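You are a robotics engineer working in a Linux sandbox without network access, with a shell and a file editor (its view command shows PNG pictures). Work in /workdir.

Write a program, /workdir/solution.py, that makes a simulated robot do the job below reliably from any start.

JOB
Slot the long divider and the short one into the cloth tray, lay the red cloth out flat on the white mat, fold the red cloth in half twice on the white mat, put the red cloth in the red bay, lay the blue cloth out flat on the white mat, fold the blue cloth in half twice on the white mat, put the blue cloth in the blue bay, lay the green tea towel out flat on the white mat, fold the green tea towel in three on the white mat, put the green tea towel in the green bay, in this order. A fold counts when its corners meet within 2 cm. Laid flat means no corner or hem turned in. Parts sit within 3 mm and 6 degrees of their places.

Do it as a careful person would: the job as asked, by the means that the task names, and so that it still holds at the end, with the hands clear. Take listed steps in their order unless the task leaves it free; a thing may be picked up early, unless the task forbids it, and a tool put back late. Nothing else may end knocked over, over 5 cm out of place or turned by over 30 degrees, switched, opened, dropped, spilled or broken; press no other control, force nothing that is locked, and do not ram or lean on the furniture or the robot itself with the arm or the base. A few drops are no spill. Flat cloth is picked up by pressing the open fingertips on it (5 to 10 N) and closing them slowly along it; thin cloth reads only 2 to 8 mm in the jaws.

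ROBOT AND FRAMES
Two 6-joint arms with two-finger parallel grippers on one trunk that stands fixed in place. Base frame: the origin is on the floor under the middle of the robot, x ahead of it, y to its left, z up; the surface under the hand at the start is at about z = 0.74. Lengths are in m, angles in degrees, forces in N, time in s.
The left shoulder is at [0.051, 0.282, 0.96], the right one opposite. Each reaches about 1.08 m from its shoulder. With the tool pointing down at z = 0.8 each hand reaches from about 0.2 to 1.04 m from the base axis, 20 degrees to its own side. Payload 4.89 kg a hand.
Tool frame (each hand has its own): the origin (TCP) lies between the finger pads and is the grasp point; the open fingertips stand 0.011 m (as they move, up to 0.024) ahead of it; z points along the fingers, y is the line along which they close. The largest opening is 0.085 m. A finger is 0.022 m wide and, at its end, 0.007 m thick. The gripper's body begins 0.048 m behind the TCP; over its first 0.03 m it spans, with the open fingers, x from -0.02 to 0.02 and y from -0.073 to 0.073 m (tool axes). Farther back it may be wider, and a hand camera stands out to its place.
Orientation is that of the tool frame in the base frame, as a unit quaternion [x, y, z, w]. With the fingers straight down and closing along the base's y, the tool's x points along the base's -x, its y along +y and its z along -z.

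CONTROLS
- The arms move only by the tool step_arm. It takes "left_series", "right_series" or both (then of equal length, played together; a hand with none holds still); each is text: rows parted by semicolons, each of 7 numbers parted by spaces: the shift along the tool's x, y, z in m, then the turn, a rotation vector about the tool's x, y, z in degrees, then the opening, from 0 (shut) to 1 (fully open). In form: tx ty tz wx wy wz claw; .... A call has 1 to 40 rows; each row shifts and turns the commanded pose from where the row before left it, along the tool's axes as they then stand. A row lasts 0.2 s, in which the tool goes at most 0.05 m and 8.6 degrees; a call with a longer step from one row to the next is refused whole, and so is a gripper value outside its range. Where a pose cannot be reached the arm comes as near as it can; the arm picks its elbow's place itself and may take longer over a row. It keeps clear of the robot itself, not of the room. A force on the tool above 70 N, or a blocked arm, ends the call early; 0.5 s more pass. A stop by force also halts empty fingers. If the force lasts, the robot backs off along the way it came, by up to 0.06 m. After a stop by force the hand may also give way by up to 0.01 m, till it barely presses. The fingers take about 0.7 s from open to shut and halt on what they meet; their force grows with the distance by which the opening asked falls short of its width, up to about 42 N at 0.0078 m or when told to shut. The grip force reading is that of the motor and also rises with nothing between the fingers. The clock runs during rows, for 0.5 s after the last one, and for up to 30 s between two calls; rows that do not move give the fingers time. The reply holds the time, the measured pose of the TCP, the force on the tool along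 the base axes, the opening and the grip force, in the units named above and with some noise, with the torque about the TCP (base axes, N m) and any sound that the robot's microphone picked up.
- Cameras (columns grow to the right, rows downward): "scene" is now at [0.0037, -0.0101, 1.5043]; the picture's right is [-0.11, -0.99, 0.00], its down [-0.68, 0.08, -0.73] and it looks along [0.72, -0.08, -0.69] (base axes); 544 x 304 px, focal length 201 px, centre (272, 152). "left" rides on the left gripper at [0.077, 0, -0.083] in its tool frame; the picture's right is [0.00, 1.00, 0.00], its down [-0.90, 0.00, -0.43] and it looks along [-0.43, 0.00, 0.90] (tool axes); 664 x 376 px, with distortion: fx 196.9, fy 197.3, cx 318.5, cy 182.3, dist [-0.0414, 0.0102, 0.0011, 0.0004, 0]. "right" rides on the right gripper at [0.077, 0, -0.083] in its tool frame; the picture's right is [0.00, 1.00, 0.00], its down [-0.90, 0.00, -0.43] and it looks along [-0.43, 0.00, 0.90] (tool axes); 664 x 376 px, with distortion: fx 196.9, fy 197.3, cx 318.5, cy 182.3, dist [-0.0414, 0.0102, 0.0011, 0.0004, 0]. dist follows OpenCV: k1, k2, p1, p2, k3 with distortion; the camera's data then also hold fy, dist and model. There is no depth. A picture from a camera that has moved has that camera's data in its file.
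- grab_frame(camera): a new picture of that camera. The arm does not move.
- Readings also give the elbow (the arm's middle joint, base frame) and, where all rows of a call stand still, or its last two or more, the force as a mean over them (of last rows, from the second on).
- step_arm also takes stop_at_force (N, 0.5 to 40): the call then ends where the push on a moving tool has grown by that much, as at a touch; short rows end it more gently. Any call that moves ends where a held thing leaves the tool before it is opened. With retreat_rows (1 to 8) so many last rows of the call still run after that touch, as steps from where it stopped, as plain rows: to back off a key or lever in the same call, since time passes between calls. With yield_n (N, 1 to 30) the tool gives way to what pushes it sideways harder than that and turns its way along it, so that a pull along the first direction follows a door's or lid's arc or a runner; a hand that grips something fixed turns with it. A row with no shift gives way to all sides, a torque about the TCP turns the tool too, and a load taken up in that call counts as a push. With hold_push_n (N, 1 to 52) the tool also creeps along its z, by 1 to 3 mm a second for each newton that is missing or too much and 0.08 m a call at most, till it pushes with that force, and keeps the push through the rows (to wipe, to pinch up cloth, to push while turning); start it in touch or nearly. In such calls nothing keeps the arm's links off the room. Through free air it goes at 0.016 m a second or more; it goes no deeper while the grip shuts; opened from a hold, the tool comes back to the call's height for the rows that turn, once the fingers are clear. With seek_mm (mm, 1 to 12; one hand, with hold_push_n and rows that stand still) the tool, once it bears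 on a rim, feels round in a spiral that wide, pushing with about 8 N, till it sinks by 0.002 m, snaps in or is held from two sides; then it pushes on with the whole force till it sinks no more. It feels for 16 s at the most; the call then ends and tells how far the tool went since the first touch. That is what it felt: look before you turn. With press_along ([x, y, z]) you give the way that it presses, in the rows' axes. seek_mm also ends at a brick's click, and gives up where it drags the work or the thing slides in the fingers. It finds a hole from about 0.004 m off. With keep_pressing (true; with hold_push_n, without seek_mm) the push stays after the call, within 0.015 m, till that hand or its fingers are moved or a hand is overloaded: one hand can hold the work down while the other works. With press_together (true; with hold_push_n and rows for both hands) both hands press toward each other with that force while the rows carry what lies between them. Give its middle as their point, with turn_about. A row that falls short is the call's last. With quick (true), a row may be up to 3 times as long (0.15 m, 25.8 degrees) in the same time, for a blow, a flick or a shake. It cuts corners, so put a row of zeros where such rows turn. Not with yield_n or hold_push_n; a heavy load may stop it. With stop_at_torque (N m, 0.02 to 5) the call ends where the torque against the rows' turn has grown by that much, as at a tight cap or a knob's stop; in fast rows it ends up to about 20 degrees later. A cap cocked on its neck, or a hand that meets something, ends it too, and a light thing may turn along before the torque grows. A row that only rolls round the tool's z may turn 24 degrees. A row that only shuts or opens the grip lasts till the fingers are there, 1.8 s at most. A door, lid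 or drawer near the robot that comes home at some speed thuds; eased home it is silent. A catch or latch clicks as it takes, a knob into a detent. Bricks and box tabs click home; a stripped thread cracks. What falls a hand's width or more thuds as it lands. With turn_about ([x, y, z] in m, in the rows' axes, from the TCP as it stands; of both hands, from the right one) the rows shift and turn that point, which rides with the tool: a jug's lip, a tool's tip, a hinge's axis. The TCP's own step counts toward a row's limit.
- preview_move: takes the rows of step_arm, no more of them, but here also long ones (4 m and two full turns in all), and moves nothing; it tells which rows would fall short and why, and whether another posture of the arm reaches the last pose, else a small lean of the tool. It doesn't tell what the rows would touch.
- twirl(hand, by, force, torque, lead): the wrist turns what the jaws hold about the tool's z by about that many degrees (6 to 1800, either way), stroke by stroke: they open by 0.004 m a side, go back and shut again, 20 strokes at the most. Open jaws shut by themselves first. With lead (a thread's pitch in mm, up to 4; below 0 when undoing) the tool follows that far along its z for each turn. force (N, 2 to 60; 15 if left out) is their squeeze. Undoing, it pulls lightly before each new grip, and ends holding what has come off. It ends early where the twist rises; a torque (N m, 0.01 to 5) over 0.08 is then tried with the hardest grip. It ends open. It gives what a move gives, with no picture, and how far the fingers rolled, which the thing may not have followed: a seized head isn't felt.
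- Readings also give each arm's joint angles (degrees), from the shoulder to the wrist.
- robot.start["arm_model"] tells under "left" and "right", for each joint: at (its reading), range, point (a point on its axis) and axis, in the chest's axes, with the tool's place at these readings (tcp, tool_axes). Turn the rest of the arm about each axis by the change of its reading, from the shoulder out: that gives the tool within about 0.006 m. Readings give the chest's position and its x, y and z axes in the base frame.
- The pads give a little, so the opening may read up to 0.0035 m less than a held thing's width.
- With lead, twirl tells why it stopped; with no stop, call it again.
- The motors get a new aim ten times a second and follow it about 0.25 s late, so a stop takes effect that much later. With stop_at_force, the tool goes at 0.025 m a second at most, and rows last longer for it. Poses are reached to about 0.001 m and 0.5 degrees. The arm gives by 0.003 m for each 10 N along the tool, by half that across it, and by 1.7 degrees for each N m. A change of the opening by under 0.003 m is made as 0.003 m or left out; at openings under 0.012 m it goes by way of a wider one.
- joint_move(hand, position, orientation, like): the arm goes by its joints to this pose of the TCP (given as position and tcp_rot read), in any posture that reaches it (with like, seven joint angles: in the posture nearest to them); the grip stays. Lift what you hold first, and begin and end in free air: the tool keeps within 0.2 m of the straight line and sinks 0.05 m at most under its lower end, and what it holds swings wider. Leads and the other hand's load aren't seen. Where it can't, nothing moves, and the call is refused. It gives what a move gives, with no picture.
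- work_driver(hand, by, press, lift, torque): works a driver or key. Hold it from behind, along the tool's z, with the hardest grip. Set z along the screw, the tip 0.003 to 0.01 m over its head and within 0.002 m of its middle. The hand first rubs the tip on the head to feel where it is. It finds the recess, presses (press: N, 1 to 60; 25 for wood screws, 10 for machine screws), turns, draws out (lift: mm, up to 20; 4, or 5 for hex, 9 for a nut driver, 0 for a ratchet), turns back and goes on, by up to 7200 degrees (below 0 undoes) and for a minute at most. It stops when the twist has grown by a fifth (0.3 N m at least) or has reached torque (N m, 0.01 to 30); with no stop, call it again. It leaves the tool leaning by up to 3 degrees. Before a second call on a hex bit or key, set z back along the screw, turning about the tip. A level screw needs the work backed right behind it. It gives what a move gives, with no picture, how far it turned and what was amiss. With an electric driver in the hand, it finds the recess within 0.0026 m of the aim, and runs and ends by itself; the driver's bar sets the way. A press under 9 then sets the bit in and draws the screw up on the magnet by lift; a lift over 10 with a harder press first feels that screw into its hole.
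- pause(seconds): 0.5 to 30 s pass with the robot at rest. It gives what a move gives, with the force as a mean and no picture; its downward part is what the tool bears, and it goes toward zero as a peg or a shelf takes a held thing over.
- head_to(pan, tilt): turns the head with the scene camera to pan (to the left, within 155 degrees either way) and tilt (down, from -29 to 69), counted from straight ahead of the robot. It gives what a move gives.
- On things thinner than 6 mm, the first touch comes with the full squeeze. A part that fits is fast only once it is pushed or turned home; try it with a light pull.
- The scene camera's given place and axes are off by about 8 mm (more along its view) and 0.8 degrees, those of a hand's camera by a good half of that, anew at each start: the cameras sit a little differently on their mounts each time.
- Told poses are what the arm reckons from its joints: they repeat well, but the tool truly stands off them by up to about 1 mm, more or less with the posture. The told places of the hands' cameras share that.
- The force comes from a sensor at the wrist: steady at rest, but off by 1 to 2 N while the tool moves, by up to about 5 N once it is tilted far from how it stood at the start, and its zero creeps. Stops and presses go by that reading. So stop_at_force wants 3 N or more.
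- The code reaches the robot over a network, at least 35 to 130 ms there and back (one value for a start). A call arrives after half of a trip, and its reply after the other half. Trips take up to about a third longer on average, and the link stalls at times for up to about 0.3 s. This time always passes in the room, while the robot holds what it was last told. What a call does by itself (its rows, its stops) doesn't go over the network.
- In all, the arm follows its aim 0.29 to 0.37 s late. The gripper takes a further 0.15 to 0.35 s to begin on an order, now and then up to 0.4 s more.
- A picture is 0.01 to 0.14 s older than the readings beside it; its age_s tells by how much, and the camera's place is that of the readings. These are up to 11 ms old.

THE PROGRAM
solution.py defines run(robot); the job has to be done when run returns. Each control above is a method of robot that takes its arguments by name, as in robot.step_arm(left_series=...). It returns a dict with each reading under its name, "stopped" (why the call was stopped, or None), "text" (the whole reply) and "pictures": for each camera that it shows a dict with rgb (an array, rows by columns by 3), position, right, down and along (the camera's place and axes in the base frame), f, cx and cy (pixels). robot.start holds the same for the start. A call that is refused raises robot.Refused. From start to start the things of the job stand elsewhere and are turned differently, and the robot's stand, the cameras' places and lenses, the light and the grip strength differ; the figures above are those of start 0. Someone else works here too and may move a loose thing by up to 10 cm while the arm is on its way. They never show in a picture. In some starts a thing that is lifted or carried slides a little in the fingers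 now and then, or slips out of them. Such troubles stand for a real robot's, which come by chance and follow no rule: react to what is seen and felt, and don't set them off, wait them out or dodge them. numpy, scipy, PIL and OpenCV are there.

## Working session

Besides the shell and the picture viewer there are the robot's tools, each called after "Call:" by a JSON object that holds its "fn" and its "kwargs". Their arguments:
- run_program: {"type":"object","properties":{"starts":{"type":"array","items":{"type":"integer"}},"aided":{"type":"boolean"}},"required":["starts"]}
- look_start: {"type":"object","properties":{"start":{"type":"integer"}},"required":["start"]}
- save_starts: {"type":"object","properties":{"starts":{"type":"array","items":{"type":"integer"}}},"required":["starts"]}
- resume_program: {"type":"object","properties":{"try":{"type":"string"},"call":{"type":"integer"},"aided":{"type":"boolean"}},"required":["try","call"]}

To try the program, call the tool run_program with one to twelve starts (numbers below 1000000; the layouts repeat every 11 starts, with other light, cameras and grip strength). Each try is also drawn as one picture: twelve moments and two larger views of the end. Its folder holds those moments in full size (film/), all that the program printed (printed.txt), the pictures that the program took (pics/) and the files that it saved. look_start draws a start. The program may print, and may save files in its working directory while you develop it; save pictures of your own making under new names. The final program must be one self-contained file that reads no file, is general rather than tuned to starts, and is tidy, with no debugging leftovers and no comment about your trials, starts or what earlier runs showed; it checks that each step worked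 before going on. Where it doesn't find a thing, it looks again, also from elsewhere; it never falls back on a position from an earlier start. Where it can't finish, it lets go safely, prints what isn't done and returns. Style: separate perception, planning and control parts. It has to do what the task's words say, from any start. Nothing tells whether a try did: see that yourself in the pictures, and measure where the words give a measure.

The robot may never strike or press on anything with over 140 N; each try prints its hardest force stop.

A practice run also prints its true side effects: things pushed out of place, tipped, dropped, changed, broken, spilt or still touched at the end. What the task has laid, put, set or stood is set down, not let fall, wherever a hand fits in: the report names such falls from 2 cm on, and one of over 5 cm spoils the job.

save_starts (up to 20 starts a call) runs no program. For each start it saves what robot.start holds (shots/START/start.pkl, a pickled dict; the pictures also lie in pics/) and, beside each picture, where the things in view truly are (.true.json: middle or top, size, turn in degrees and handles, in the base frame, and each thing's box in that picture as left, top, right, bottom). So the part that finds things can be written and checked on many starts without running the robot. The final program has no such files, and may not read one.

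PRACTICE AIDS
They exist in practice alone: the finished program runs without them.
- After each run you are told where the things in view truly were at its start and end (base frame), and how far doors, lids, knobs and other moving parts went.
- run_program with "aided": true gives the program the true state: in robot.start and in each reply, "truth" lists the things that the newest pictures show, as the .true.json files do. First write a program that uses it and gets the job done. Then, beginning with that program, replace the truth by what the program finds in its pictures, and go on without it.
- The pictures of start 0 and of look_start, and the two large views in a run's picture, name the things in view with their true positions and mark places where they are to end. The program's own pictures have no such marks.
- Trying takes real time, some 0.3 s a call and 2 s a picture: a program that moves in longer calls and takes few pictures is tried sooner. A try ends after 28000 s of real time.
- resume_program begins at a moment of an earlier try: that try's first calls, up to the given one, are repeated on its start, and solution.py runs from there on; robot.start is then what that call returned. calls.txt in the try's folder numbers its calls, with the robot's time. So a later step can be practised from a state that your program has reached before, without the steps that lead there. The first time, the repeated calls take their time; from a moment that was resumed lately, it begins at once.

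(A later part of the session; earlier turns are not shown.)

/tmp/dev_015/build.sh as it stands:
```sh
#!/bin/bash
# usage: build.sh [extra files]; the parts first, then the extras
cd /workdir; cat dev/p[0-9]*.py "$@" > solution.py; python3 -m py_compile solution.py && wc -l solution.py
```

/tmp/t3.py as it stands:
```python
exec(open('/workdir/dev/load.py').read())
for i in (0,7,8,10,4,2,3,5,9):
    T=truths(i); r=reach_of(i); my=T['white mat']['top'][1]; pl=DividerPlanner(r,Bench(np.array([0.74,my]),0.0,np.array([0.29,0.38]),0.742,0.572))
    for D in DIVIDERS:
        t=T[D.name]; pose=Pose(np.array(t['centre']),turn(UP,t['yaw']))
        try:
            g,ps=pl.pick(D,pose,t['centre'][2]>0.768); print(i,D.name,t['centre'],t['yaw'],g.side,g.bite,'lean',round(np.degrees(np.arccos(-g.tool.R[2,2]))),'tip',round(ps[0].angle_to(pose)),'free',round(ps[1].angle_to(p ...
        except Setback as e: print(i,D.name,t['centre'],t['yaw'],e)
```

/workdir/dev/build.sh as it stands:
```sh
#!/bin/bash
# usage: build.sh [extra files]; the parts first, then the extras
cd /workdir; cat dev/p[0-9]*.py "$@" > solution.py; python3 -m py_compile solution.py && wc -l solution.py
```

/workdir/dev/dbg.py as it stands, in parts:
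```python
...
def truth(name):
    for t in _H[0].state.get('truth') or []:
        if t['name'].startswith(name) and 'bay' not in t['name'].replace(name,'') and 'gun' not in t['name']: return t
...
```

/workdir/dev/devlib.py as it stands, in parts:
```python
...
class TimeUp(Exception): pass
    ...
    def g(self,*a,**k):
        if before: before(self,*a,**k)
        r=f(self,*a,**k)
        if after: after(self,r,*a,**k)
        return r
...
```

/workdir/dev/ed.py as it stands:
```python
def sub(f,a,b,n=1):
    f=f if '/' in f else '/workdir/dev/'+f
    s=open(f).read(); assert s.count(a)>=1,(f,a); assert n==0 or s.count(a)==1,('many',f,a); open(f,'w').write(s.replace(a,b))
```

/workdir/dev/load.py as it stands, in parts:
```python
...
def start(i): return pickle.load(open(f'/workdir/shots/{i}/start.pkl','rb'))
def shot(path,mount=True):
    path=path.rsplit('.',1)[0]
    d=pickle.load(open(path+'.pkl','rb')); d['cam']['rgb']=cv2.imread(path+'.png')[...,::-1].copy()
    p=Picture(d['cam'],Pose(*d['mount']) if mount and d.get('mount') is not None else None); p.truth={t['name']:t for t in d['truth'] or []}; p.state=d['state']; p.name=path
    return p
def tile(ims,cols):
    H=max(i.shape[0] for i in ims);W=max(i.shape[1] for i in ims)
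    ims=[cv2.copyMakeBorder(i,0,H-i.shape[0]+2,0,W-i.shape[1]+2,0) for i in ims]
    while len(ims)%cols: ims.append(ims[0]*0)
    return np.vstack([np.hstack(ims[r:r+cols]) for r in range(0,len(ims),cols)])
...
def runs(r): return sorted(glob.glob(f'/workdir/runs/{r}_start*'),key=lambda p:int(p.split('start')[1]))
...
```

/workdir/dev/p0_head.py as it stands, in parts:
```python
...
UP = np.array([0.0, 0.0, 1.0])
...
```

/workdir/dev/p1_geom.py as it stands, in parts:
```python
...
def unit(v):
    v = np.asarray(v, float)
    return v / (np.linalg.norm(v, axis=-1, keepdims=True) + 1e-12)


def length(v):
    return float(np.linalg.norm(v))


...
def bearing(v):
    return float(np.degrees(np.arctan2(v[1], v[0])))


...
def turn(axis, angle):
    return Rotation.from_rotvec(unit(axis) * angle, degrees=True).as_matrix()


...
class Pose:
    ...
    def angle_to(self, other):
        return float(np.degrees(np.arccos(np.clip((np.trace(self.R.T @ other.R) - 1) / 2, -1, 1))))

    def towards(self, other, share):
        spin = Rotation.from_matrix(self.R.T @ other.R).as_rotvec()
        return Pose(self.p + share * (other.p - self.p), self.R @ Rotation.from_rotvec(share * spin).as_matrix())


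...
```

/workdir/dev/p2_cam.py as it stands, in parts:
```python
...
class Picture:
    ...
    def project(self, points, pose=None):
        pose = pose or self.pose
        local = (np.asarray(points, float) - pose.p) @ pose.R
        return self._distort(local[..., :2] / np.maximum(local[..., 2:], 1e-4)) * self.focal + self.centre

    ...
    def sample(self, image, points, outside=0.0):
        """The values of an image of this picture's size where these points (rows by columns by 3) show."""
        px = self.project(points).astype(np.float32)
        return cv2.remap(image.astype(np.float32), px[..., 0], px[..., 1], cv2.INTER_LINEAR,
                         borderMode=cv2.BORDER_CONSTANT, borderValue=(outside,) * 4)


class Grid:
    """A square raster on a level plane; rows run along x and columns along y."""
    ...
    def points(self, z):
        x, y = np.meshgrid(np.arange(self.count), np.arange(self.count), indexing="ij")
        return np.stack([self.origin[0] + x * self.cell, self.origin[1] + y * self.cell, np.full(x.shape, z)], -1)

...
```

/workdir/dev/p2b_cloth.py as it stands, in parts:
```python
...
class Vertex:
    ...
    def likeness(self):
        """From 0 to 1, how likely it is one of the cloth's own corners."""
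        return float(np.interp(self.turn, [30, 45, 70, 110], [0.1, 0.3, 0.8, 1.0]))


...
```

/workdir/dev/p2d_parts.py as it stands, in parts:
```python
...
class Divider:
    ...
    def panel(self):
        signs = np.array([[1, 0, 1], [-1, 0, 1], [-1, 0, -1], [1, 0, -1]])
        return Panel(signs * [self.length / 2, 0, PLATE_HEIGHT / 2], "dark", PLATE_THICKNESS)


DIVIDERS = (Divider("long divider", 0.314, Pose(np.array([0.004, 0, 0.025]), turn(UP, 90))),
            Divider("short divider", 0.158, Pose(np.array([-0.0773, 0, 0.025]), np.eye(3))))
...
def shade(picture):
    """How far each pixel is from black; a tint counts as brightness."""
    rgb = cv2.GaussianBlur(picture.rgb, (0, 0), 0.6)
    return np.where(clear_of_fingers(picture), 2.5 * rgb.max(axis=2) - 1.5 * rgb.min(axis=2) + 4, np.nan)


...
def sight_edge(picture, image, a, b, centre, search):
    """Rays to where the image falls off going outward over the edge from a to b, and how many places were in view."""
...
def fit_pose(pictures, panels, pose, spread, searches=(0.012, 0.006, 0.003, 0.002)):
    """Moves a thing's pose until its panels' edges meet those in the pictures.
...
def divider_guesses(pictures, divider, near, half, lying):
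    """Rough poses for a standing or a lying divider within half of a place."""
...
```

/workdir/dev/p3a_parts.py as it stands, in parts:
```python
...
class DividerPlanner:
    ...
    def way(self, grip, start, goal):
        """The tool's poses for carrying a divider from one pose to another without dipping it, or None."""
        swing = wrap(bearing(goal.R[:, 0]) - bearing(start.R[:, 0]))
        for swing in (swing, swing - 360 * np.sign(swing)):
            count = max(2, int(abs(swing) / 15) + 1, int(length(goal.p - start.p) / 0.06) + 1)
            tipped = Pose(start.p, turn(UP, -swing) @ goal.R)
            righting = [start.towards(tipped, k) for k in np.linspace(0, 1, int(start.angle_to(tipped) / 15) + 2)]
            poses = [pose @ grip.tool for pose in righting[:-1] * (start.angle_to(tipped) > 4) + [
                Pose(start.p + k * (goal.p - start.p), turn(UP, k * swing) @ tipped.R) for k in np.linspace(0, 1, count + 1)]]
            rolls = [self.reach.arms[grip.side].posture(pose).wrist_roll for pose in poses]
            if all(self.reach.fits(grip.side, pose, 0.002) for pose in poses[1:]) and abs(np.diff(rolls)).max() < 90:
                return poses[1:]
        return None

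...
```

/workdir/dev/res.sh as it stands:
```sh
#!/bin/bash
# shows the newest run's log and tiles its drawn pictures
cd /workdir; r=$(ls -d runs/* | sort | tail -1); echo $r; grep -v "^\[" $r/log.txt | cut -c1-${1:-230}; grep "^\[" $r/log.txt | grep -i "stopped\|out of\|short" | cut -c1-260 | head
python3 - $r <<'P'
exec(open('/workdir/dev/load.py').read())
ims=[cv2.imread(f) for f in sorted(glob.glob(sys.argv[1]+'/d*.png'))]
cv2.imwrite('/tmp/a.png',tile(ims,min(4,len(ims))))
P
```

```bash
cd /workdir; cat > /tmp/e1.py <<'EOF'
exec(open('/workdir/dev/ed.py').read())
sub('dev/p3a_parts.py','''        for swing in (swing, swing - 360 * np.sign(swing)):
            count = max(2, int(abs(swing) / 15) + 1, int(length(goal.p - start.p) / 0.06) + 1)
            tipped = Pose(start.p, turn(UP, -swing) @ goal.R)
            righting = [start.towards(tipped, k) for k in np.linspace(0, 1, int(start.angle_to(tipped) / 15) + 2)]
            poses = [pose @ grip.tool for pose in righting[:-1] * (start.angle_to(tipped) > 4) + [
                Pose(start.p + k * (goal.p - start.p), turn(UP, k * swing) @ tipped.R) for k in np.linspace(0, 1, count + 1)]]
''','''        for swing, lag in itertools.product((swing, swing - 360 * np.sign(swing)), (1, 2)):
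            unswung = Pose(goal.p, turn(UP, -swing) @ goal.R)
            count = 1 + int(max(1, abs(swing) / 15, start.angle_to(unswung) / 10, length(goal.p - start.p) / 0.06))
            poses = [Pose(start.towards(goal, k).p, turn(UP, swing * k ** lag) @ start.towards(unswung, k ** lag).R) @ grip.tool
                     for k in np.linspace(0, 1, count + 1)]
''')
EOF
python3 /tmp/e1.py; dev/build.sh; time python3 /tmp/t3.py; cat runs/028_start2/log.txt | cut -c1-200 | head -70
```

```text
2503 solution.py
0 long divider [1.071, 0.129, 0.765] 50.0 right [-0.11   0.     0.008] lean 42 tip 0 free 0 [0. 0. 0.]
0 short divider [0.936, 0.209, 0.771] -85.0 left [-0.062  0.     0.012] lean 42 tip 0 free 0 [0. 0. 0.]
7 long divider [1.073, 0.195, 0.765] 78.0 left [0.062 0.    0.008] lean 10 tip 33 free 33 [ 0.004 -0.001  0.001]
7 short divider [0.93, 0.202, 0.771] -92.0 left [-0.062  0.     0.012] lean 42 tip 0 free 0 [0. 0. 0.]
8 long divider [1.109, 0.263, 0.765] -86.0 left [-0.062  0.     0.008] lean 26 tip 36 free 36 [0.005 0.    0.002]
8 short divider [0.933, 0.28, 0.771] -90.0 left [-0.062  0.     0.012] lean 42 tip 0 free 0 [0. 0. 0.]
10 long divider [1.098, 0.28, 0.765] -104.0 left [0.062 0.    0.008] lean 10 tip 33 free 33 [ 0.004 -0.001  0.001]
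10 short divider [0.93, 0.21, 0.771] -93.0 left [-0.062  0.     0.012] lean 42 tip 0 free 0 [0. 0. 0.]
4 long divider [0.964, 0.29, 0.765] -94.0 left [-0.062  0.     0.008] lean 10 tip 0 free 0 [0. 0. 0.]
4 short divider [1.058, 0.19, 0.771] -108.0 left [0.062 0.    0.012] lean 34 tip 39 free 21 [-0.035  0.008  0.   ]
2 long divider [1.031, 0.042, 0.771] -63.0 left [-0.11   0.     0.008] lean 42 tip 0 free 0 [0. 0. 0.]
2 short divider [0.992, 0.022, 0.771] -63.0 left [-0.062  0.     0.012] lean 42 tip 0 free 0 [0. 0. 0.]
3 long divider [1.009, 0.194, 0.771] -65.0 left [-0.11   0.     0.008] lean 42 tip 0 free 0 [0. 0. 0.]
3 short divider [0.969, 0.175, 0.771] -65.0 left [-0.062  0.     0.012] lean 42 tip 0 free 0 [0. 0. 0.]
5 long divider [0.984, 0.158, 0.771] -92.0 left [-0.11   0.     0.008] lean 42 tip 6 free 3 [0. 0. 0.]
5 short divider [0.94, 0.16, 0.771] -92.0 left [-0.062  0.     0.012] lean 42 tip 0 free 0 [0. 0. 0.]
9 long divider [0.978, -0.108, 0.771] -81.0 left [-0.11   0.     0.008] lean 42 tip 0 free 0 [0. 0. 0.]
9 short divider [0.935, -0.114, 0.771] -81.0 left [-0.062  0.     0.012] lean 42 tip 0 free 0 [0. 0. 0.]
[1] grab_frame left 1s t=0.0  
[2] grab_frame right 1s t=0.0  
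[3] step_arm  2s t=3.0 l:[0.479 0.36  1.02 ] o=0.0852 F=[0.6, -0.2, 0.1]  
[4] step_arm  3s t=7.0 r:[ 0.717 -0.177  1.042] o=0.0852 F=[-0.1, 0.1, 0.1]  
[5] grab_frame right 1s t=7.0  
[6] step_arm  2s t=10.0 r:[ 0.716 -0.297  0.873] o=0.0852 F=[-0.4, -0.4, 0.3]  
[7] grab_frame right 1s t=10.0  
[8] step_arm  2s t=12.4 r:[ 0.717 -0.057  0.892] o=0.0852 F=[-0.1, -0.4, -0.1]  
[9] grab_frame right 1s t=12.4  
[10] step_arm  2s t=14.8 r:[ 0.623 -0.212  1.002] o=0.0852 F=[0.9, -0.3, 0.0]  
[11] grab_frame right 1s t=14.8  
[12] step_arm  3s t=18.9 r:[ 0.717 -0.177  0.942] o=0.0852 F=[-0.2, 0.0, 0.0]  
[13] grab_frame right 1s t=18.9  
[14] step_arm  3s t=23.3 r:[ 0.48  -0.361  1.019] o=0.0852 F=[-0.3, -0.5, 0.1]  
[15] step_arm  5s t=28.6 l:[ 0.678 -0.12   1.04 ] o=0.0852 F=[0.1, 0.3, 0.1]  
[16] grab_frame left 2s t=28.6  
[17] step_arm  2s t=31.6 l:[ 0.677 -0.24   0.873] o=0.0852 F=[0.4, 0.2, 0.0]  
[18] grab_frame left 1s t=31.6  
[19] step_arm  2s t=34.0 l:[0.678 0.001 0.891] o=0.0852 F=[0.7, 0.1, -0.2]  
[20] grab_frame left 1s t=34.0  
[21] step_arm  2s t=36.3 l:[ 0.603 -0.054  1.002] o=0.0852 F=[0.1, 0.3, -0.4]  
[22] grab_frame left 1s t=36.3  
[23] step_arm  3s t=40.5 l:[ 0.677 -0.12   0.942] o=0.0852 F=[0.6, 0.1, 0.3]  
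[24] grab_frame left 1s t=40.5  
[25] step_arm  2s t=43.9 l:[0.481 0.361 1.019] o=0.0852 F=[0.3, 0.0, -0.1]  
[26] step_arm  3s t=48.7 r:[ 0.777 -0.55   0.889] o=0.0852 F=[0.2, 0.3, 0.3]  
[27] grab_frame right 1s t=48.7  
[28] step_arm  4s t=52.3 r:[ 0.772 -0.543  0.888] o=0.0852 F=[0.2, -0.1, -0.4]  
[29] grab_frame right 1s t=52.3  
[30] step_arm  4s t=57.6 r:[ 0.771 -0.555  0.888] o=0.0852 F=[-0.1, 0.0, 0.2]  
[31] grab_frame right 1s t=57.6  
[32] step_arm  3s t=61.3 r:[ 0.48  -0.36   1.019] o=0.0852 F=[0.4, 0.1, 0.2]  
[33] step_arm  3s t=64.8 l:[0.871 0.136 1.004] o=0.0852 F=[0.0, 0.6, 0.0]  
[34] grab_frame left 1s t=64.8  
[35] step_arm  2s t=67.2 l:[0.865 0.018 1.002] o=0.0852 F=[0.4, -0.2, -0.4]  
[36] grab_frame left 1s t=67.2  
[37] step_arm  2s t=70.7 l:[0.963 0.024 0.902] o=0.0852 F=[0.9, -0.3, 0.1]  
[38] grab_frame left 1s t=70.7  
[39] step_arm  1s t=72.3 l:[0.971 0.036 0.906] o=0.0852 F=[0.3, -1.0, -0.4]  
[40] grab_frame left 1s t=72.3  
[41] step_arm  1s t=74.6 r:[ 0.48 -0.36  1.02] o=0.0852 F=[0.1, -0.4, -0.1]  
[42] step_arm  2s t=76.9 l:[0.84  0.216 1.002] o=0.0852 F=[-0.5, -0.2, -0.2]  
[43] grab_frame left 1s t=76.9  
[44] step_arm  2s t=79.3 l:[0.837 0.099 1.003] o=0.0852 F=[0.7, 0.0, 0.3]  
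[45] grab_frame left 1s t=79.3  
[46] step_arm  2s t=82.9 l:[0.964 0.023 0.901] o=0.0852 F=[0.4, -1.1, 0.4]  
[47] grab_frame left 1s t=82.9  
[48] step_arm  2s t=84.5 l:[0.971 0.036 0.906] o=0.0852 F=[0.9, -0.2, 0.0]  
[49] grab_frame left 1s t=84.5  
[50] step_arm  2s t=87.0 r:[ 0.481 -0.36   1.02 ] o=0.0852 F=[-0.3, 0.2, 0.0]  
[51] step_arm  1s t=88.9 l:[ 0.901 -0.014  1.002] o=0.0852 F=[0.1, 0.0, -0.1]  
[52] grab_frame left 1s t=88.9  
[53] step_arm  2s t=91.0 l:[ 0.844 -0.078  0.971] o=0.0852 F=[0.6, -0.1, 0.3]  
[54] grab_frame left 1s t=91.0  
[55] step_arm  3s t=94.5 l:[0.963 0.024 0.901] o=0.0852 F=[0.6, -0.6, 0.2]  
[56] grab_frame left 1s t=94.5  
[57] step_arm  1s t=96.1 l:[0.97  0.036 0.905] o=0.0852 F=[0.8, -0.5, 0.0]  
[58] grab_frame left 1s t=96.1  
[59] step_arm  2s t=98.6 r:[ 0.479 -0.36   1.02 ] o=0.0852 F=[-0.1, -0.5, -0.3]  
[60] step_arm  2s t=101.8 l:[ 0.651 -0.113  1.002] o=0.0852 F=[0.0, -0.3, 0.5]  
[61] grab_frame left 1s t=101.8  
[62] step_arm  1s t=103.8 l:[ 0.637 -0.179  1.003] o=0.0852 F=[0.9, 0.0, 0.1]  
[63] grab_frame left 1s t=103.8  
[64] step_arm  3s t=108.5 l:[0.962 0.025 0.901] o=0.0852 F=[1.1, -0.4, 0.5]  
[65] grab_frame left 1s t=108.5  
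[66] step_arm  1s t=110.1 l:[0.969 0.039 0.905] o=0.0852 F=[0.4, -0.7, 1.0]  
[67] grab_frame left 1s t=110.1  
  DIV setback long divider the long divider was not found
[68] step_arm  2s t=113.0 l:[0.945 0.035 0.949] o=0.0852 F=[0.8, -0.3, 0.0]  
[69] step_arm  1s t=114.3 r:[ 0.479 -0.36   1.07 ] o=0.0852 F=[-0.2, -0.3, -0.1]  
real	0m12.714s
user	0m12.828s
sys	0m0.060s
```

```bash
cd /workdir; cat dev/load.py; cat dev/seq.py; cat dev/last.sh
```

```text
import sys, os, pickle, json, glob
PARTS=sorted(glob.glob('/workdir/dev/p[0-9]*.py'))
for f in PARTS: exec(compile(open(f).read(),f,'exec'))
np.set_printoptions(precision=3,suppress=True,linewidth=200)
def start(i): return pickle.load(open(f'/workdir/shots/{i}/start.pkl','rb'))
def shot(path,mount=True):
    path=path.rsplit('.',1)[0]
    d=pickle.load(open(path+'.pkl','rb')); d['cam']['rgb']=cv2.imread(path+'.png')[...,::-1].copy()
    p=Picture(d['cam'],Pose(*d['mount']) if mount and d.get('mount') is not None else None); p.truth={t['name']:t for t in d['truth'] or []}; p.state=d['state']; p.name=path
    return p
def tile(ims,cols):
    H=max(i.shape[0] for i in ims);W=max(i.shape[1] for i in ims)
    ims=[cv2.copyMakeBorder(i,0,H-i.shape[0]+2,0,W-i.shape[1]+2,0) for i in ims]
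    while len(ims)%cols: ims.append(ims[0]*0)
    return np.vstack([np.hstack(ims[r:r+cols]) for r in range(0,len(ims),cols)])
def truths(i):
    T={}
    for f in glob.glob(f'/workdir/shots/{i}/pics/*.true.json'):
        d=json.load(open(f)); d=d if isinstance(d,list) else d.get('things',d)
        for t in d: T[t['name']]=t
    return T
def reach_of(i):
    st=start(i); r=Reach({h:ArmModel(st['arm_model'][h],np.array(st['chest position'])) for h in SIDES}); r.wall_y=truths(i)['white mat']['top'][1]-0.56; return r
def events(path):
    out=[]
    with open(path+'/events.pkl','rb') as f:
        try:
            while True:
                e=pickle.load(f); e['T']={t['name']:t for t in e['truth'] or []}; out.append(e)
        except EOFError: pass
    return out
NAMES={'red':'red cloth','blue':'blue cloth','green':'green tea towel'}
def own(e,c=None): return np.array(e['T'][NAMES[c or e['colour']]]['own_corners'])
def opn(e,c=None): return e['T'][NAMES[c or e['colour']]]['lies_open']
def topz(e,c=None): return e['T'][NAMES[c or e['colour']]]['top_z']
def runs(r): return sorted(glob.glob(f'/workdir/runs/{r}_start*'),key=lambda p:int(p.split('start')[1]))
def dataset(*names):
    D=sum((pickle.load(open(f'/workdir/sets/{n}.pkl','rb')) for n in names),[])
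    for d in D:
        g=Grid(d['centre'],0.3,0.001); d['o']=Outline(np.unpackbits(d['mask']).reshape(600,600)>0,g,d['whole'])
        d['C']=next(c for c in CLOTHS if c.colour==d['colour'])
    return D
def planner_for(my):
    r=reach_of(0); r.wall_y=my-0.56; return ClothPlanner(r,Bench(np.array([0.74,my]),0.0,np.array([0.29,0.38]),0.742,0.572))
def rect(c,sx,sy,yaw=0): return np.asarray(c)+(np.array([[1,1],[-1,1],[-1,-1],[1,-1]])*[sx/2,sy/2])@turn(UP,yaw)[:2,:2].T
def outline_of(poly):
    g=Grid(poly.mean(0),0.3,0.001); m=np.zeros((600,600),np.uint8); cv2.fillPoly(m,[np.round(g.to_pixels(poly)).astype(np.int32)],1); return Outline(m>0,g,True)
# seq.py RUN SIZE COLS start:first:last ...   (drawn rounds)
import sys
exec(open('/workdir/dev/load.py').read())
run,size,cols=sys.argv[1],int(sys.argv[2]),int(sys.argv[3]); ims=[]
for a in sys.argv[4:]:
    s,i,j=map(int,a.split(':'))
    row=[cv2.resize(cv2.imread(f),(size,size),interpolation=cv2.INTER_AREA) for f in sorted(glob.glob(f'/workdir/runs/{run}_start{s}/d*.png'))[i:j]]
    ims+=row+[row[0]*0]*(-len(row)%cols)
cv2.imwrite('/workdir/v/a.png',tile(ims,cols))
cd /workdir; dev/res.sh 260; python3 - $1 <<'P'
exec(open('/workdir/dev/load.py').read())
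r=sorted(glob.glob('runs/*'))[-1]
fs=sorted(glob.glob(r+'/g*.png'))[-int(sys.argv[1]):]
ims=[(255*(cv2.imread(f)/255)**0.7).astype(np.uint8) for f in fs]
cv2.imwrite('/workdir/v/a.png',tile(ims,2))
P
```

```bash
cd /workdir; cat > /tmp/t5.py <<'EOF'
exec(open('/workdir/dev/load.py').read())
r='runs/028_start2/'
close=[shot(r+'g0038_left.png'),shot(r+'g0040_left.png')]
D=DIVIDERS[0]; t=close[0].truth['long divider']; print(t['centre'],t['yaw'])
ims=[]
for guess in divider_guesses(close,D,np.array(t['centre']),0.12,False):
    pose,agree=fit_pose(close,[D.panel],guess,[0.01,0.01,0.003,0,0,3],(0.012,0.006,0.003,0.0025))
    print(guess.p,bearing(guess.R[:,0]),pose.p,bearing(pose.R[:,0]),agree)
for p in close:
    im=(255*(np.clip(p.rgb,0,255)/255)**0.7).astype(np.uint8)[...,::-1].copy()
    P=Pose(np.array(t['centre']),turn(UP,t['yaw']))
    for q in p.project(P@D.panel.corners): cv2.circle(im,tuple(int(v) for v in q),3,(0,0,255),1)
    ims.append(im)
cv2.imwrite('v/a.png',tile(ims,2))
EOF
python3 /tmp/t5.py; grep -a -v '^\[' runs/028_start3/log.txt | cut -c1-200
```

```text
[1.031, 0.042, 0.771] -63.0
[1.03  0.044 0.768] 116.99999999988297 [1.03  0.043 0.771] 117.44467551029365 [0.843 0.786 0.49  0.   ]
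[1.045 0.041 0.768] 116.99999999988297 [1.03  0.043 0.771] 117.45613351969783 [0.833 0.786 0.471 0.   ]
[1.033 0.029 0.768] 116.99999999988297 [1.029 0.043 0.772] 117.44206763507718 [0.833 0.786 0.5   0.   ]
  DONE long divider ([0.774, -0.449, 0.769], 90.0) T184
  DIV setback short divider the left hand does not hold the short divider
  DIV setback short divider the short divider was not found
  DIV setback short divider the left hand does not hold the short divider
  DIV setback short divider the left hand does not hold the short divider
  DIV setback short divider the short divider was not found
  DIV setback short divider the left hand does not hold the short divider
real 621.5772123336792
```

View /workdir/v/a.png

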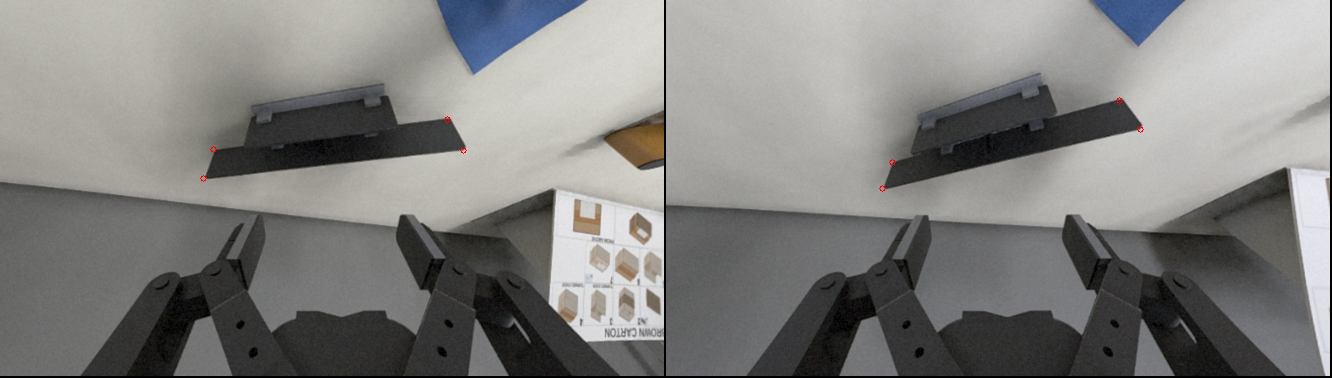

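```bash
cd /workdir; cat >> /tmp/t5.py <<'EOF'
ims=[]
for p in close:
    im=likeness(p,D.panel,pose)
    print(np.round(p.sample(im,pose@D.panel.points(np.linspace(-1.06,1.06,25),[0.5,0,-0.5]),np.nan),2))
    c=pose@D.panel.corners
    for k in range(4):
        rays,cnt=sight_edge(p,im,c[k],c[(k+1)%4],c.mean(0),0.004); print(k,len(rays),cnt)
        if len(rays) and k%2:
            a,b=c[k],c[(k+1)%4]; o=unit(np.cross(b-a,rays)); o*=np.sign(o[0]@(a-c.mean(0))); print(np.round(1000*(o@(a-p.pose.p)),1))
print(close[0].truth['long divider'])
EOF
python3 /tmp/t5.py; grep -a -n 'DONE long' runs/028_start3/log.txt; sed -n '/DONE long/,$p' runs/028_start3/log.txt | cut -c1-220 | head -60
```

```text
[1.031, 0.042, 0.771] -63.0
[1.03  0.044 0.768] 116.99999999988297 [1.03  0.043 0.771] 117.44467551029365 [0.843 0.786 0.49  0.   ]
[1.045 0.041 0.768] 116.99999999988297 [1.03  0.043 0.771] 117.45613351969783 [0.833 0.786 0.471 0.   ]
[1.033 0.029 0.768] 116.99999999988297 [1.029 0.043 0.772] 117.44206763507718 [0.833 0.786 0.5   0.   ]
[[-2.37  0.73  0.66  0.67  0.82  0.82  0.78  0.88  0.99  1.09  1.08  1.06  1.09  1.06  1.11  0.96  1.01  0.91  0.7   0.65  0.45  0.38  0.36  0.32 -4.04]
 [-2.2   0.66  0.77  0.86  0.78  0.86  0.9   1.02  1.05  1.09  1.15  1.22  1.25  1.12  1.16  1.13  1.03  0.91  0.73  0.71  0.52  0.47  0.27  0.32 -4.06]
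 [-1.62  0.68  0.67  0.79  0.85  0.88  1.02  0.9   0.16  1.13  1.15  1.21  1.25  1.14  1.18  1.11  0.49  0.89  0.74  0.63  0.46  0.47  0.45  0.29 -4.12]]
0 42 51
1 6 7
[-0.4 -0.4 -0.6 -0.6 -0.4 -0.6]
2 20 51
3 0 7
[[-1.96  0.59  0.61  0.75  0.73  0.78  0.91  0.91  1.    1.11  1.08  1.1   1.05  1.09  1.11  1.08  1.01  0.84  0.82  0.76  0.72  0.62  0.55  0.37 -3.58]
 [-1.73  0.58  0.68  0.67  0.72  0.7   0.91  0.99  1.08  1.    1.1   1.19  1.26  1.09  1.03  1.12  1.03  1.    0.82  0.71  0.66  0.59  0.51  0.32 -3.6 ]
 [-1.58  0.69  0.71  0.71  0.75  0.81  0.95  0.86  0.47  1.09  1.15  1.22  1.23  1.1   1.06  1.07  0.33  0.94  0.85  0.73  0.68  0.57  0.59  0.26 -3.53]]
0 47 51
1 6 7
[-0.7 -0.8 -0.6 -0.6 -0.9 -1. ]
2 44 51
3 0 7
{'name': 'long divider', 'centre': [1.031, 0.042, 0.771], 'size': [0.314, 0.013, 0.05], 'yaw': -63.0, 'tilt': 0, 'foot_top_z': [0.746, 0.796]}
79:  DONE long divider ([0.774, -0.449, 0.769], 90.0) T184
  DONE long divider ([0.774, -0.449, 0.769], 90.0) T184
[79] step_arm  2s t=159.4 r:[ 0.775 -0.45   0.892] o=0.0851 F=[-0.3, 0.2, -0.1]  
[80] grab_frame right 1s t=159.4  
[81] step_arm  3s t=163.1 r:[ 0.771 -0.444  0.892] o=0.0851 F=[0.8, -0.3, 0.0]  
[82] grab_frame right 1s t=163.1  
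[83] step_arm  3s t=168.6 r:[ 0.77  -0.455  0.892] o=0.0851 F=[0.8, -0.9, 0.0]  
[84] grab_frame right 1s t=168.6  
[85] step_arm  3s t=172.8 r:[ 0.481 -0.36   1.021] o=0.0851 F=[-0.3, -0.1, -0.1]  
[86] step_arm  2s t=176.0 l:[0.871 0.235 1.002] o=0.0847 F=[0.9, -0.2, -1.0]  
[87] grab_frame left 1s t=176.0  
[88] step_arm  2s t=178.5 l:[0.867 0.118 1.002] o=0.0847 F=[1.0, -0.4, -1.7]  
[89] grab_frame left 1s t=178.5  
[90] step_arm  2s t=182.1 l:[0.92  0.126 0.902] o=0.0847 F=[1.0, -0.5, -1.9]  
[91] grab_frame left 1s t=182.1  
[92] step_arm  1s t=184.6 l:[0.933 0.172 0.915] o=0.0847 F=[0.6, -0.9, -1.5]  
[93] grab_frame left 1s t=184.6  
[94] step_arm  2s t=187.6 r:[ 0.48 -0.36  1.02] o=0.0851 F=[0.2, 0.1, -0.9]  
[95] step_arm  3s t=192.4 l:[0.918 0.281 0.843] o=0.0847 F=[0.9, -0.5, 0.2]  
[96] grab_frame left 1s t=192.4  
[97] step_arm  2s t=195.4 l:[0.928 0.26  0.817] o=0.0304 F=[1.0, -0.4, 0.3]  
[98] step_arm  2s t=197.7 l:[0.939 0.237 0.791] o=0.0304 F=[1.1, -0.1, 0.4]  
[99] step_arm  2s t=200.1 l:[0.939 0.24  0.792] o=0.0133 F=[0.6, -0.2, -0.3]  
[100] step_arm  1s t=201.6 l:[0.939 0.239 0.792] o=0.0027 F=[0.4, -0.4, 0.0]  
[101] step_arm  2s t=203.6 l:[0.938 0.239 0.814] o=0.0027 F=[1.2, -0.1, -0.4]  
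[102] step_arm  3s t=204.9 l:[0.914 0.246 0.886] o=0.0 F=[0.8, -0.2, 0.0] stopped in row 5 (left hand): the held thing left the tool; the commanded pose is now the measured one 
  DIV setback short divider the left hand does not hold the short divider
[103] step_arm  2s t=206.9 l:[0.901 0.276 0.923] o=0.0258 F=[0.8, -0.3, 0.3]  
[104] step_arm  1s t=208.3 r:[ 0.48 -0.36  1.07] o=0.0851 F=[-0.4, -0.3, -0.4]  
[105] step_arm  1s t=209.5 r:[ 0.48 -0.36  1.02] o=0.0851 F=[0.6, 0.2, 0.8]  
[106] step_arm  3s t=214.8 l:[0.805 0.248 1.002] o=0.0851 F=[0.9, -0.4, -1.4]  
[107] grab_frame left 1s t=214.8  
[108] step_arm  2s t=217.3 l:[0.8   0.131 1.002] o=0.0851 F=[0.8, -0.3, -2.2]  
[109] grab_frame left 1s t=217.3  
[110] step_arm  2s t=221.1 l:[0.855 0.142 0.886] o=0.0851 F=[1.4, -0.5, -2.0]  
[111] grab_frame left 1s t=221.1  
[112] step_arm  2s t=223.6 l:[0.903 0.182 0.904] o=0.0851 F=[0.2, -0.5, -0.9]  
[113] grab_frame left 1s t=223.6  
[114] step_arm  2s t=226.1 r:[ 0.48 -0.36  1.02] o=0.0851 F=[0.2, 0.1, 0.8]  
[115] step_arm  2s t=228.1 l:[0.873 0.216 1.033] o=0.0851 F=[0.3, -0.4, -0.9]  
[116] grab_frame left 1s t=228.1  
[117] step_arm  2s t=230.6 l:[0.868 0.156 1.032] o=0.0851 F=[0.8, -0.5, -0.5]  
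[118] grab_frame left 1s t=230.6  
[119] step_arm  2s t=233.1 r:[ 0.48 -0.36  1.02] o=0.0851 F=[-0.3, 0.6, 0.4]  
[120] step_arm  2s t=235.5 l:[0.846 0.328 1.002] o=0.0851 F=[0.7, -0.9, -1.5]  
[121] grab_frame left 1s t=235.5  
[122] step_arm  2s t=237.9 l:[0.84  0.21  1.001] o=0.0851 F=[0.4, -0.6, -1.5]  
[123] grab_frame left 1s t=237.9  
[124] step_arm  2s t=241.6 l:[0.888 0.142 0.851] o=0.0851 F=[0.9, -0.3, -1.6]  
[125] grab_frame left 1s t=241.6  
[126] step_arm  1s t=244.1 l:[0.928 0.189 0.866] o=0.0851 F=[0.6, -1.0, -0.1]  
[127] grab_frame left 1s t=244.1  
[128] step_arm  2s t=246.5 r:[ 0.48 -0.36  1.02] o=0.0851 F=[-0.7, -0.1, -0.2]  
[129] step_arm  3s t=248.9 l:[0.912 0.297 1.032] o=0.0851 F=[0.4, -0.5, -0.8]  
[130] grab_frame left 1s t=248.9  
[131] step_arm  2s t=251.4 l:[0.908 0.236 1.032] o=0.0851 F=[0.6, -0.2, -0.4]  
[132] grab_frame left 1s t=251.4  
[133] step_arm  2s t=253.8 r:[ 0.48 -0.36  1.02] o=0.0851 F=[-0.5, 0.3, 0.0]  
[134] step_arm  2s t=256.2 l:[0.871 0.236 1.002] o=0.0851 F=[0.9, -0.2, -1.2]  
[135] grab_frame left 1s t=256.2  
[136] step_arm  2s t=258.7 l:[0.865 0.118 1.002] o=0.0851 F=[0.8, 0.0, -1.6]  
```

```bash
cd /workdir; sed -n '/^\[137\]/,$p' runs/028_start3/log.txt | grep -a -v grab_frame | grep -a -v 'r:\[ 0.48\|r:\[ 0.479\|o=0.0851' | cut -c1-200 | head -50; python3 - <<'EOF'
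exec(open('/workdir/dev/load.py').read())
r='runs/028_start3/'
ims=[]
for n in (96,107,111,113,125,127):
    p=shot(glob.glob(r+f'g{n:04d}_*.png')[0]); print(n,p.truth.get('short divider'))
    ims.append((255*(np.clip(p.rgb,0,255)/255)**0.7).astype(np.uint8)[...,::-1].copy())
cv2.imwrite('v/a.png',tile(ims,2))
p=shot('runs/028_start2/g0038_left.png'); t=p.truth['long divider']; P=Pose(np.array(t['centre']),turn(UP,t['yaw']))
print(np.round(p.sample(shade(p),P@DIVIDERS[0].panel.points(np.linspace(-1.06,1.06,25),[0.5]),np.nan)))
EOF
```

```text
  DIV setback short divider the short divider was not found
[177] step_arm  6s t=321.4 l:[0.896 0.229 0.77 ] o=0.0654 F=[0.4, -0.2, -0.3]  
[178] step_arm  5s t=323.1 l:[0.898 0.228 0.763] o=0.0665 F=[0.7, 1.8, 7.8]  
[179] step_arm  7s t=325.7 l:[0.899 0.228 0.77 ] o=0.0 F=[1.1, -0.3, 10.9]  
  DIV setback short divider the left hand does not hold the short divider
[180] step_arm  2s t=328.1 l:[0.898 0.228 0.814] o=0.0258 F=[0.1, -0.3, -0.5]  
[201] step_arm  5s t=363.0 l:[0.876 0.217 0.77 ] o=0.0642 F=[-0.2, 0.5, 0.3]  
[202] step_arm  5s t=364.8 l:[0.878 0.218 0.763] o=0.0661 F=[1.3, 1.2, 9.5]  
[203] step_arm  8s t=366.9 l:[0.878 0.217 0.767] o=0.0258 F=[0.6, -0.3, -0.1] stopped in row 6 (left hand): the force on the tool passed its limit at 70 N (the readings are from after the stop); the c
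  DIV setback short divider the left hand does not hold the short divider
[204] step_arm  4s t=368.4 l:[0.877 0.217 0.818] o=0.0521 F=[0.1, -0.2, -0.7]  
[207] step_arm  3s t=375.8 l:[0.759 0.238 1.002] o=0.0847 F=[1.5, -0.5, -1.2]  
[209] step_arm  2s t=378.2 l:[0.753 0.119 1.002] o=0.0847 F=[1.5, -0.1, -2.0]  
[211] step_arm  2s t=381.7 l:[0.86 0.13 0.88] o=0.0847 F=[0.8, -0.4, -2.0]  
[213] step_arm  2s t=384.1 l:[0.903 0.173 0.896] o=0.0847 F=[0.4, -0.3, -1.1]  
[215] step_arm  3s t=389.2 l:[ 0.505 -0.102  0.902] o=0.0847 F=[1.1, -0.7, -1.8]  
[217] step_arm  2s t=391.7 l:[ 0.561 -0.076  0.919] o=0.0847 F=[0.4, -0.2, -0.6]  
[220] step_arm  2s t=397.1 l:[0.825 0.206 1.032] o=0.0847 F=[0.1, -0.4, -0.7]  
[222] step_arm  2s t=399.6 l:[0.822 0.145 1.032] o=0.0847 F=[0.8, -0.1, -1.0]  
[225] step_arm  1s t=404.5 l:[0.799 0.317 1.003] o=0.0847 F=[1.2, -0.2, -1.4]  
[227] step_arm  2s t=407.0 l:[0.793 0.2   1.001] o=0.0847 F=[1.2, -0.4, -2.2]  
[229] step_arm  3s t=410.8 l:[0.87  0.133 0.877] o=0.0847 F=[1.1, -0.5, -2.0]  
[231] step_arm  2s t=413.3 l:[0.913 0.178 0.895] o=0.0847 F=[0.8, -0.5, -1.1]  
[234] step_arm  1s t=418.1 l:[0.865 0.286 1.033] o=0.0847 F=[0.9, -0.2, -1.2]  
[236] step_arm  2s t=420.6 l:[0.862 0.225 1.032] o=0.0847 F=[0.3, -0.5, -0.8]  
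[239] step_arm  2s t=425.5 l:[0.871 0.235 1.002] o=0.0847 F=[1.0, 0.2, -1.1]  
[241] step_arm  2s t=428.0 l:[0.866 0.118 1.002] o=0.0847 F=[1.2, 0.0, -2.2]  
[243] step_arm  2s t=431.6 l:[0.887 0.136 0.857] o=0.0847 F=[1.4, -0.1, -1.7]  
[245] step_arm  1s t=434.1 l:[0.931 0.181 0.873] o=0.0847 F=[0.6, -0.7, -0.8]  
  DIV setback short divider the short divider was not found
[247] step_arm  2s t=436.9 l:[0.924 0.18  0.922] o=0.0847 F=[0.5, 0.1, -0.8]  
[250] step_arm  2s t=441.8 l:[0.758 0.238 1.002] o=0.0847 F=[1.2, -0.5, -1.4]  
[252] step_arm  1s t=444.3 l:[0.753 0.12  1.002] o=0.0847 F=[1.0, -0.2, -2.3]  
[254] step_arm  3s t=448.7 l:[ 0.506 -0.102  0.902] o=0.0847 F=[1.4, -0.2, -1.9]  
[256] step_arm  1s t=451.2 l:[ 0.56  -0.075  0.918] o=0.0847 F=[0.0, -0.2, -0.4]  
[258] step_arm  2s t=455.5 l:[0.861 0.129 0.879] o=0.0847 F=[1.6, -0.8, -2.1]  
[260] step_arm  1s t=458.0 l:[0.904 0.173 0.897] o=0.0847 F=[0.3, -0.2, -0.9]  
[263] step_arm  1s t=462.5 l:[0.825 0.206 1.032] o=0.0847 F=[0.6, 0.1, -0.8]  
[265] step_arm  2s t=465.0 l:[0.822 0.145 1.032] o=0.0847 F=[0.2, -0.2, -0.9]  
[268] step_arm  2s t=470.0 l:[0.799 0.317 1.002] o=0.0847 F=[1.0, -0.3, -1.0]  
[270] step_arm  1s t=472.5 l:[0.794 0.2   1.001] o=0.0847 F=[1.1, 0.1, -1.5]  
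[272] step_arm  2s t=476.7 l:[0.885 0.138 0.853] o=0.0847 F=[1.2, -0.4, -1.9]  
[274] step_arm  1s t=479.2 l:[0.929 0.183 0.87 ] o=0.0847 F=[0.5, -0.5, -0.9]  
[277] step_arm  2s t=483.8 l:[0.866 0.286 1.032] o=0.0847 F=[0.6, -0.2, -1.1]  
[279] step_arm  2s t=486.3 l:[0.861 0.225 1.032] o=0.0847 F=[0.4, -0.1, -0.8]  
[282] step_arm  2s t=491.2 l:[0.87  0.236 1.002] o=0.0847 F=[0.8, 0.0, -1.5]  
[284] step_arm  2s t=493.7 l:[0.866 0.117 1.002] o=0.0847 F=[1.3, 0.1, -1.9]  
[286] step_arm  2s t=497.3 l:[0.889 0.137 0.855] o=0.0847 F=[1.2, -0.1, -1.5]  
[288] step_arm  2s t=499.8 l:[0.932 0.18  0.873] o=0.0847 F=[0.3, -0.1, -1.1]  
[291] step_arm  3s t=507.0 l:[0.882 0.277 0.85 ] o=0.0847 F=[0.9, 0.3, 0.7]  
96 {'name': 'short divider', 'centre': [0.968, 0.175, 0.771], 'size': [0.158, 0.003, 0.05], 'yaw': -65.0, 'tilt': 0, 'foot_top_z': [0.746, 0.796]}
107 {'name': 'short divider', 'centre': [0.919, 0.182, 0.743], 'size': [0.158, 0.003, 0.05], 'yaw': -66.0, 'tilt': 89, 'foot_top_z': [0.74, 0.745]}
111 {'name': 'short divider', 'centre': [0.919, 0.182, 0.743], 'size': [0.158, 0.003, 0.05], 'yaw': -66.0, 'tilt': 89, 'foot_top_z': [0.74, 0.745]}
113 {'name': 'short divider', 'centre': [0.919, 0.182, 0.743], 'size': [0.158, 0.003, 0.05], 'yaw': -66.0, 'tilt': 89, 'foot_top_z': [0.74, 0.745]}
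125 {'name': 'short divider', 'centre': [0.919, 0.182, 0.743], 'size': [0.158, 0.003, 0.05], 'yaw': -66.0, 'tilt': 89, 'foot_top_z': [0.74, 0.745]}
127 {'name': 'short divider', 'centre': [0.919, 0.182, 0.743], 'size': [0.158, 0.003, 0.05], 'yaw': -66.0, 'tilt': 89, 'foot_top_z': [0.74, 0.745]}
[[199.  47.  39.  40.  33.  32.  27.  21.  19.  19.  15.  14.  15.  16.  17.  16.  20.  20.  24.  24.  25.  30.  30.  35. 139.]]
```

View /workdir/v/a.png

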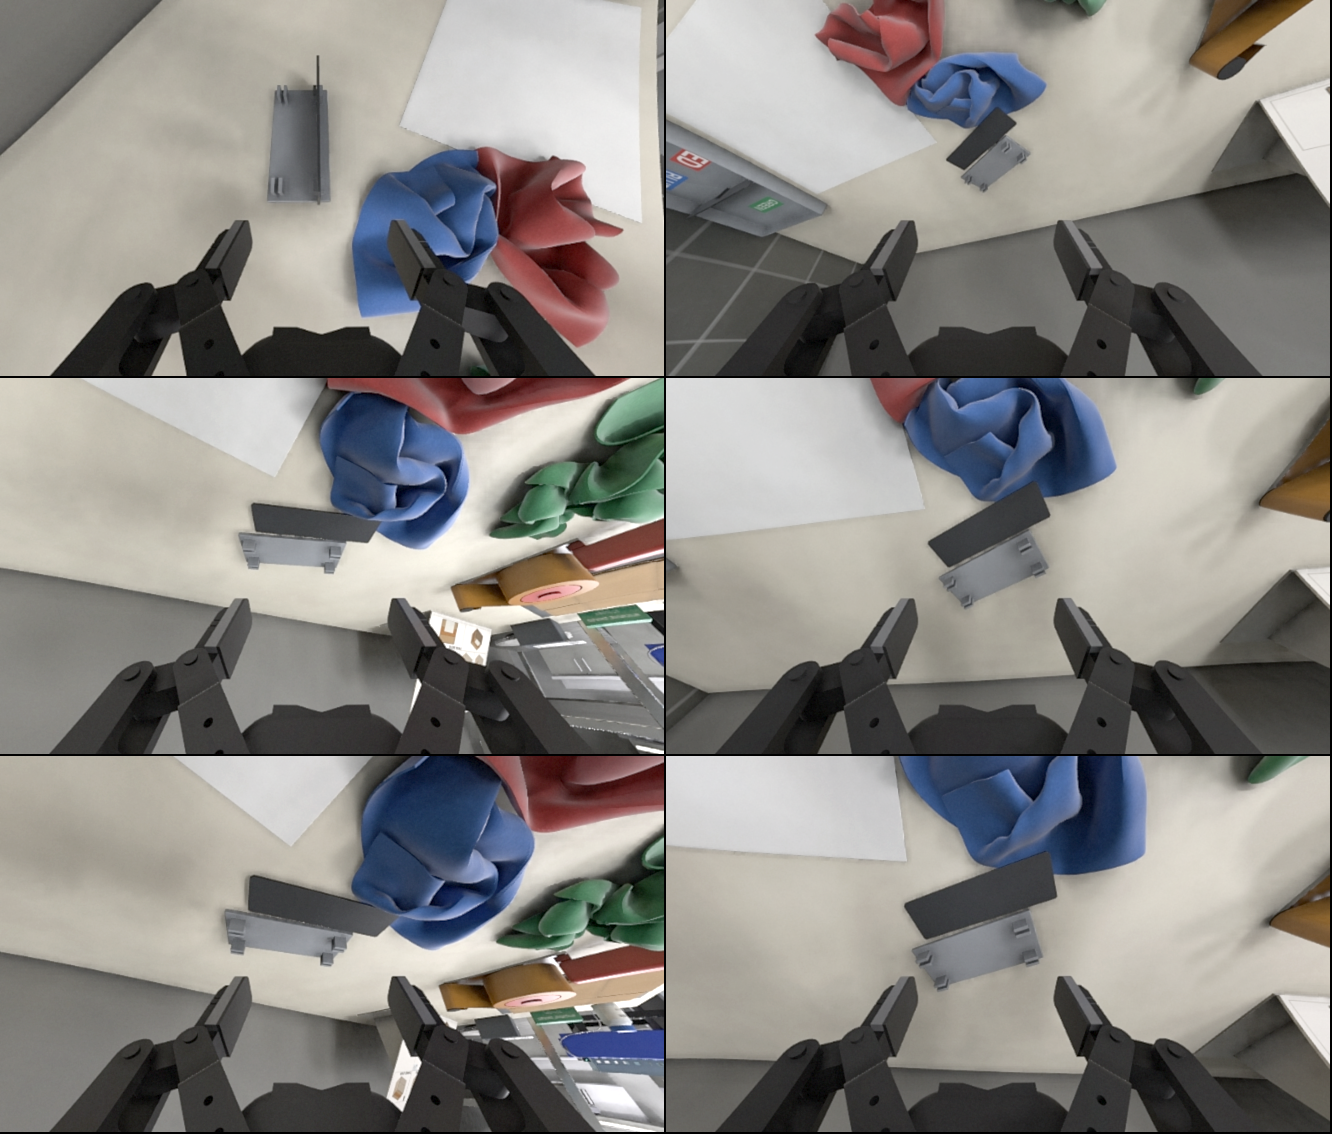

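```bash
cd /workdir; cat > /tmp/t6.py <<'EOF'
exec(open('/workdir/dev/load.py').read())
import collections
S=collections.defaultdict(list); L=collections.defaultdict(list)
for r in sorted(glob.glob('runs/01[4-9]_*')+glob.glob('runs/02[018]_*')):
    for f in sorted(glob.glob(r+'/g*_left.pkl'))[5:60:2]:
        d=pickle.load(open(f,'rb')); T={t['name']:t for t in d['truth'] or []}
        if not T: continue
        cam=np.array(d['cam']['position']); st=[t for n,t in T.items() if 'stand' in n or 'rack' in n]
        ly=[t for n,t in T.items() if 'divider' in n and t.get('tilt',0)>80 and t['centre'][2]<0.76]
        near=[t for t in st+ly if length(cam-(t.get('centre') or t.get('top')))<0.33]
        if not near: continue
        p=shot(f); sh=shade(p)
        for t in near:
            c=np.array(t.get('centre') or t.get('top')); c[2]=0.745
            if t in st and any('divider' in n and length(np.array(u['centre'])-c)<0.06 for n,u in T.items() if 'centre' in u and u is not t and 'stand' not in n): continue
            v=p.sample(sh,Pose(c,turn(UP,t['yaw']))@np.stack(np.meshgrid(np.linspace(-.018,.018,5),np.linspace(-.018,.018,5),[0]),-1)[:,:,0],np.nan)
            if np.isfinite(v).mean()>0.8: (S if t in st else L)[r].append(int(np.nanmedian(v)))
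print(st[:1])
for r in sorted(set(S)|set(L)): print(r,'stand',S[r][:8],'lying',L[r][:8])
EOF
time python3 /tmp/t6.py
```

```text
[{'name': 'divider stand', 'centre': [0.958, -0.111, 0.751], 'size': [0.15, 0.07, 0.022], 'yaw': -81.0, 'tilt': 0, 'foot_top_z': [0.74, 0.762]}]
runs/016_start1 stand [] lying [34]
runs/016_start10 stand [] lying [47, 46, 47, 42, 48, 46]
runs/016_start3 stand [] lying [44]
runs/016_start8 stand [] lying [42, 35]
runs/028_start3 stand [157, 142, 144, 155, 143, 152, 162, 159] lying [51, 48, 49, 54, 48, 52, 51, 55]
real	0m5.196s
user	0m4.887s
sys	0m0.116s
```

```bash
cd /workdir; cat > /tmp/t7.py <<'EOF'
exec(open('/workdir/dev/load.py').read())
ims=[]
for r in runs('028')+runs('016'):
    best=None
    for f in sorted(glob.glob(r+'/g*_left.pkl'))[5:40]:
        d=pickle.load(open(f,'rb')); T={t['name']:t for t in d['truth'] or []}
        if 'divider stand' in T:
            c=np.array(T['divider stand']['centre']); v=np.array(d['cam']['position'])-c
            if length(v)<0.36 and (best is None or unit(v)[2]>best[0]): best=(unit(v)[2],f,c)
    if best:
        p=shot(best[1]); g=Grid(best[2],0.1,0.001); im=p.sample(p.rgb,g.points(0.746)).clip(0,255).astype(np.uint8)[...,::-1].copy()
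        s=p.sample(shade(p),g.points(0.746),np.nan)
        cv2.putText(im,r.split('/')[-1][1:].replace('start','')+f' {np.nanpercentile(s[80:120,80:120],[10,85]).astype(int)}',(2,14),0,0.5,(0,0,255),1); ims.append(im)
cv2.imwrite('v/a.png',tile(ims,8))
EOF
time python3 /tmp/t7.py
```

```text
numpy/lib/_nanfunctions_impl.py:1406: RuntimeWarning: All-NaN slice encountered
  return _nanquantile_unchecked(
/tmp/t7.py:13: RuntimeWarning: invalid value encountered in cast
  cv2.putText(im,r.split('/')[-1][1:].replace('start','')+f' {np.nanpercentile(s[80:120,80:120],[10,85]).astype(int)}',(2,14),0,0.5,(0,0,255),1); ims.append(im)

real	0m1.483s
user	0m1.461s
sys	0m0.096s
```

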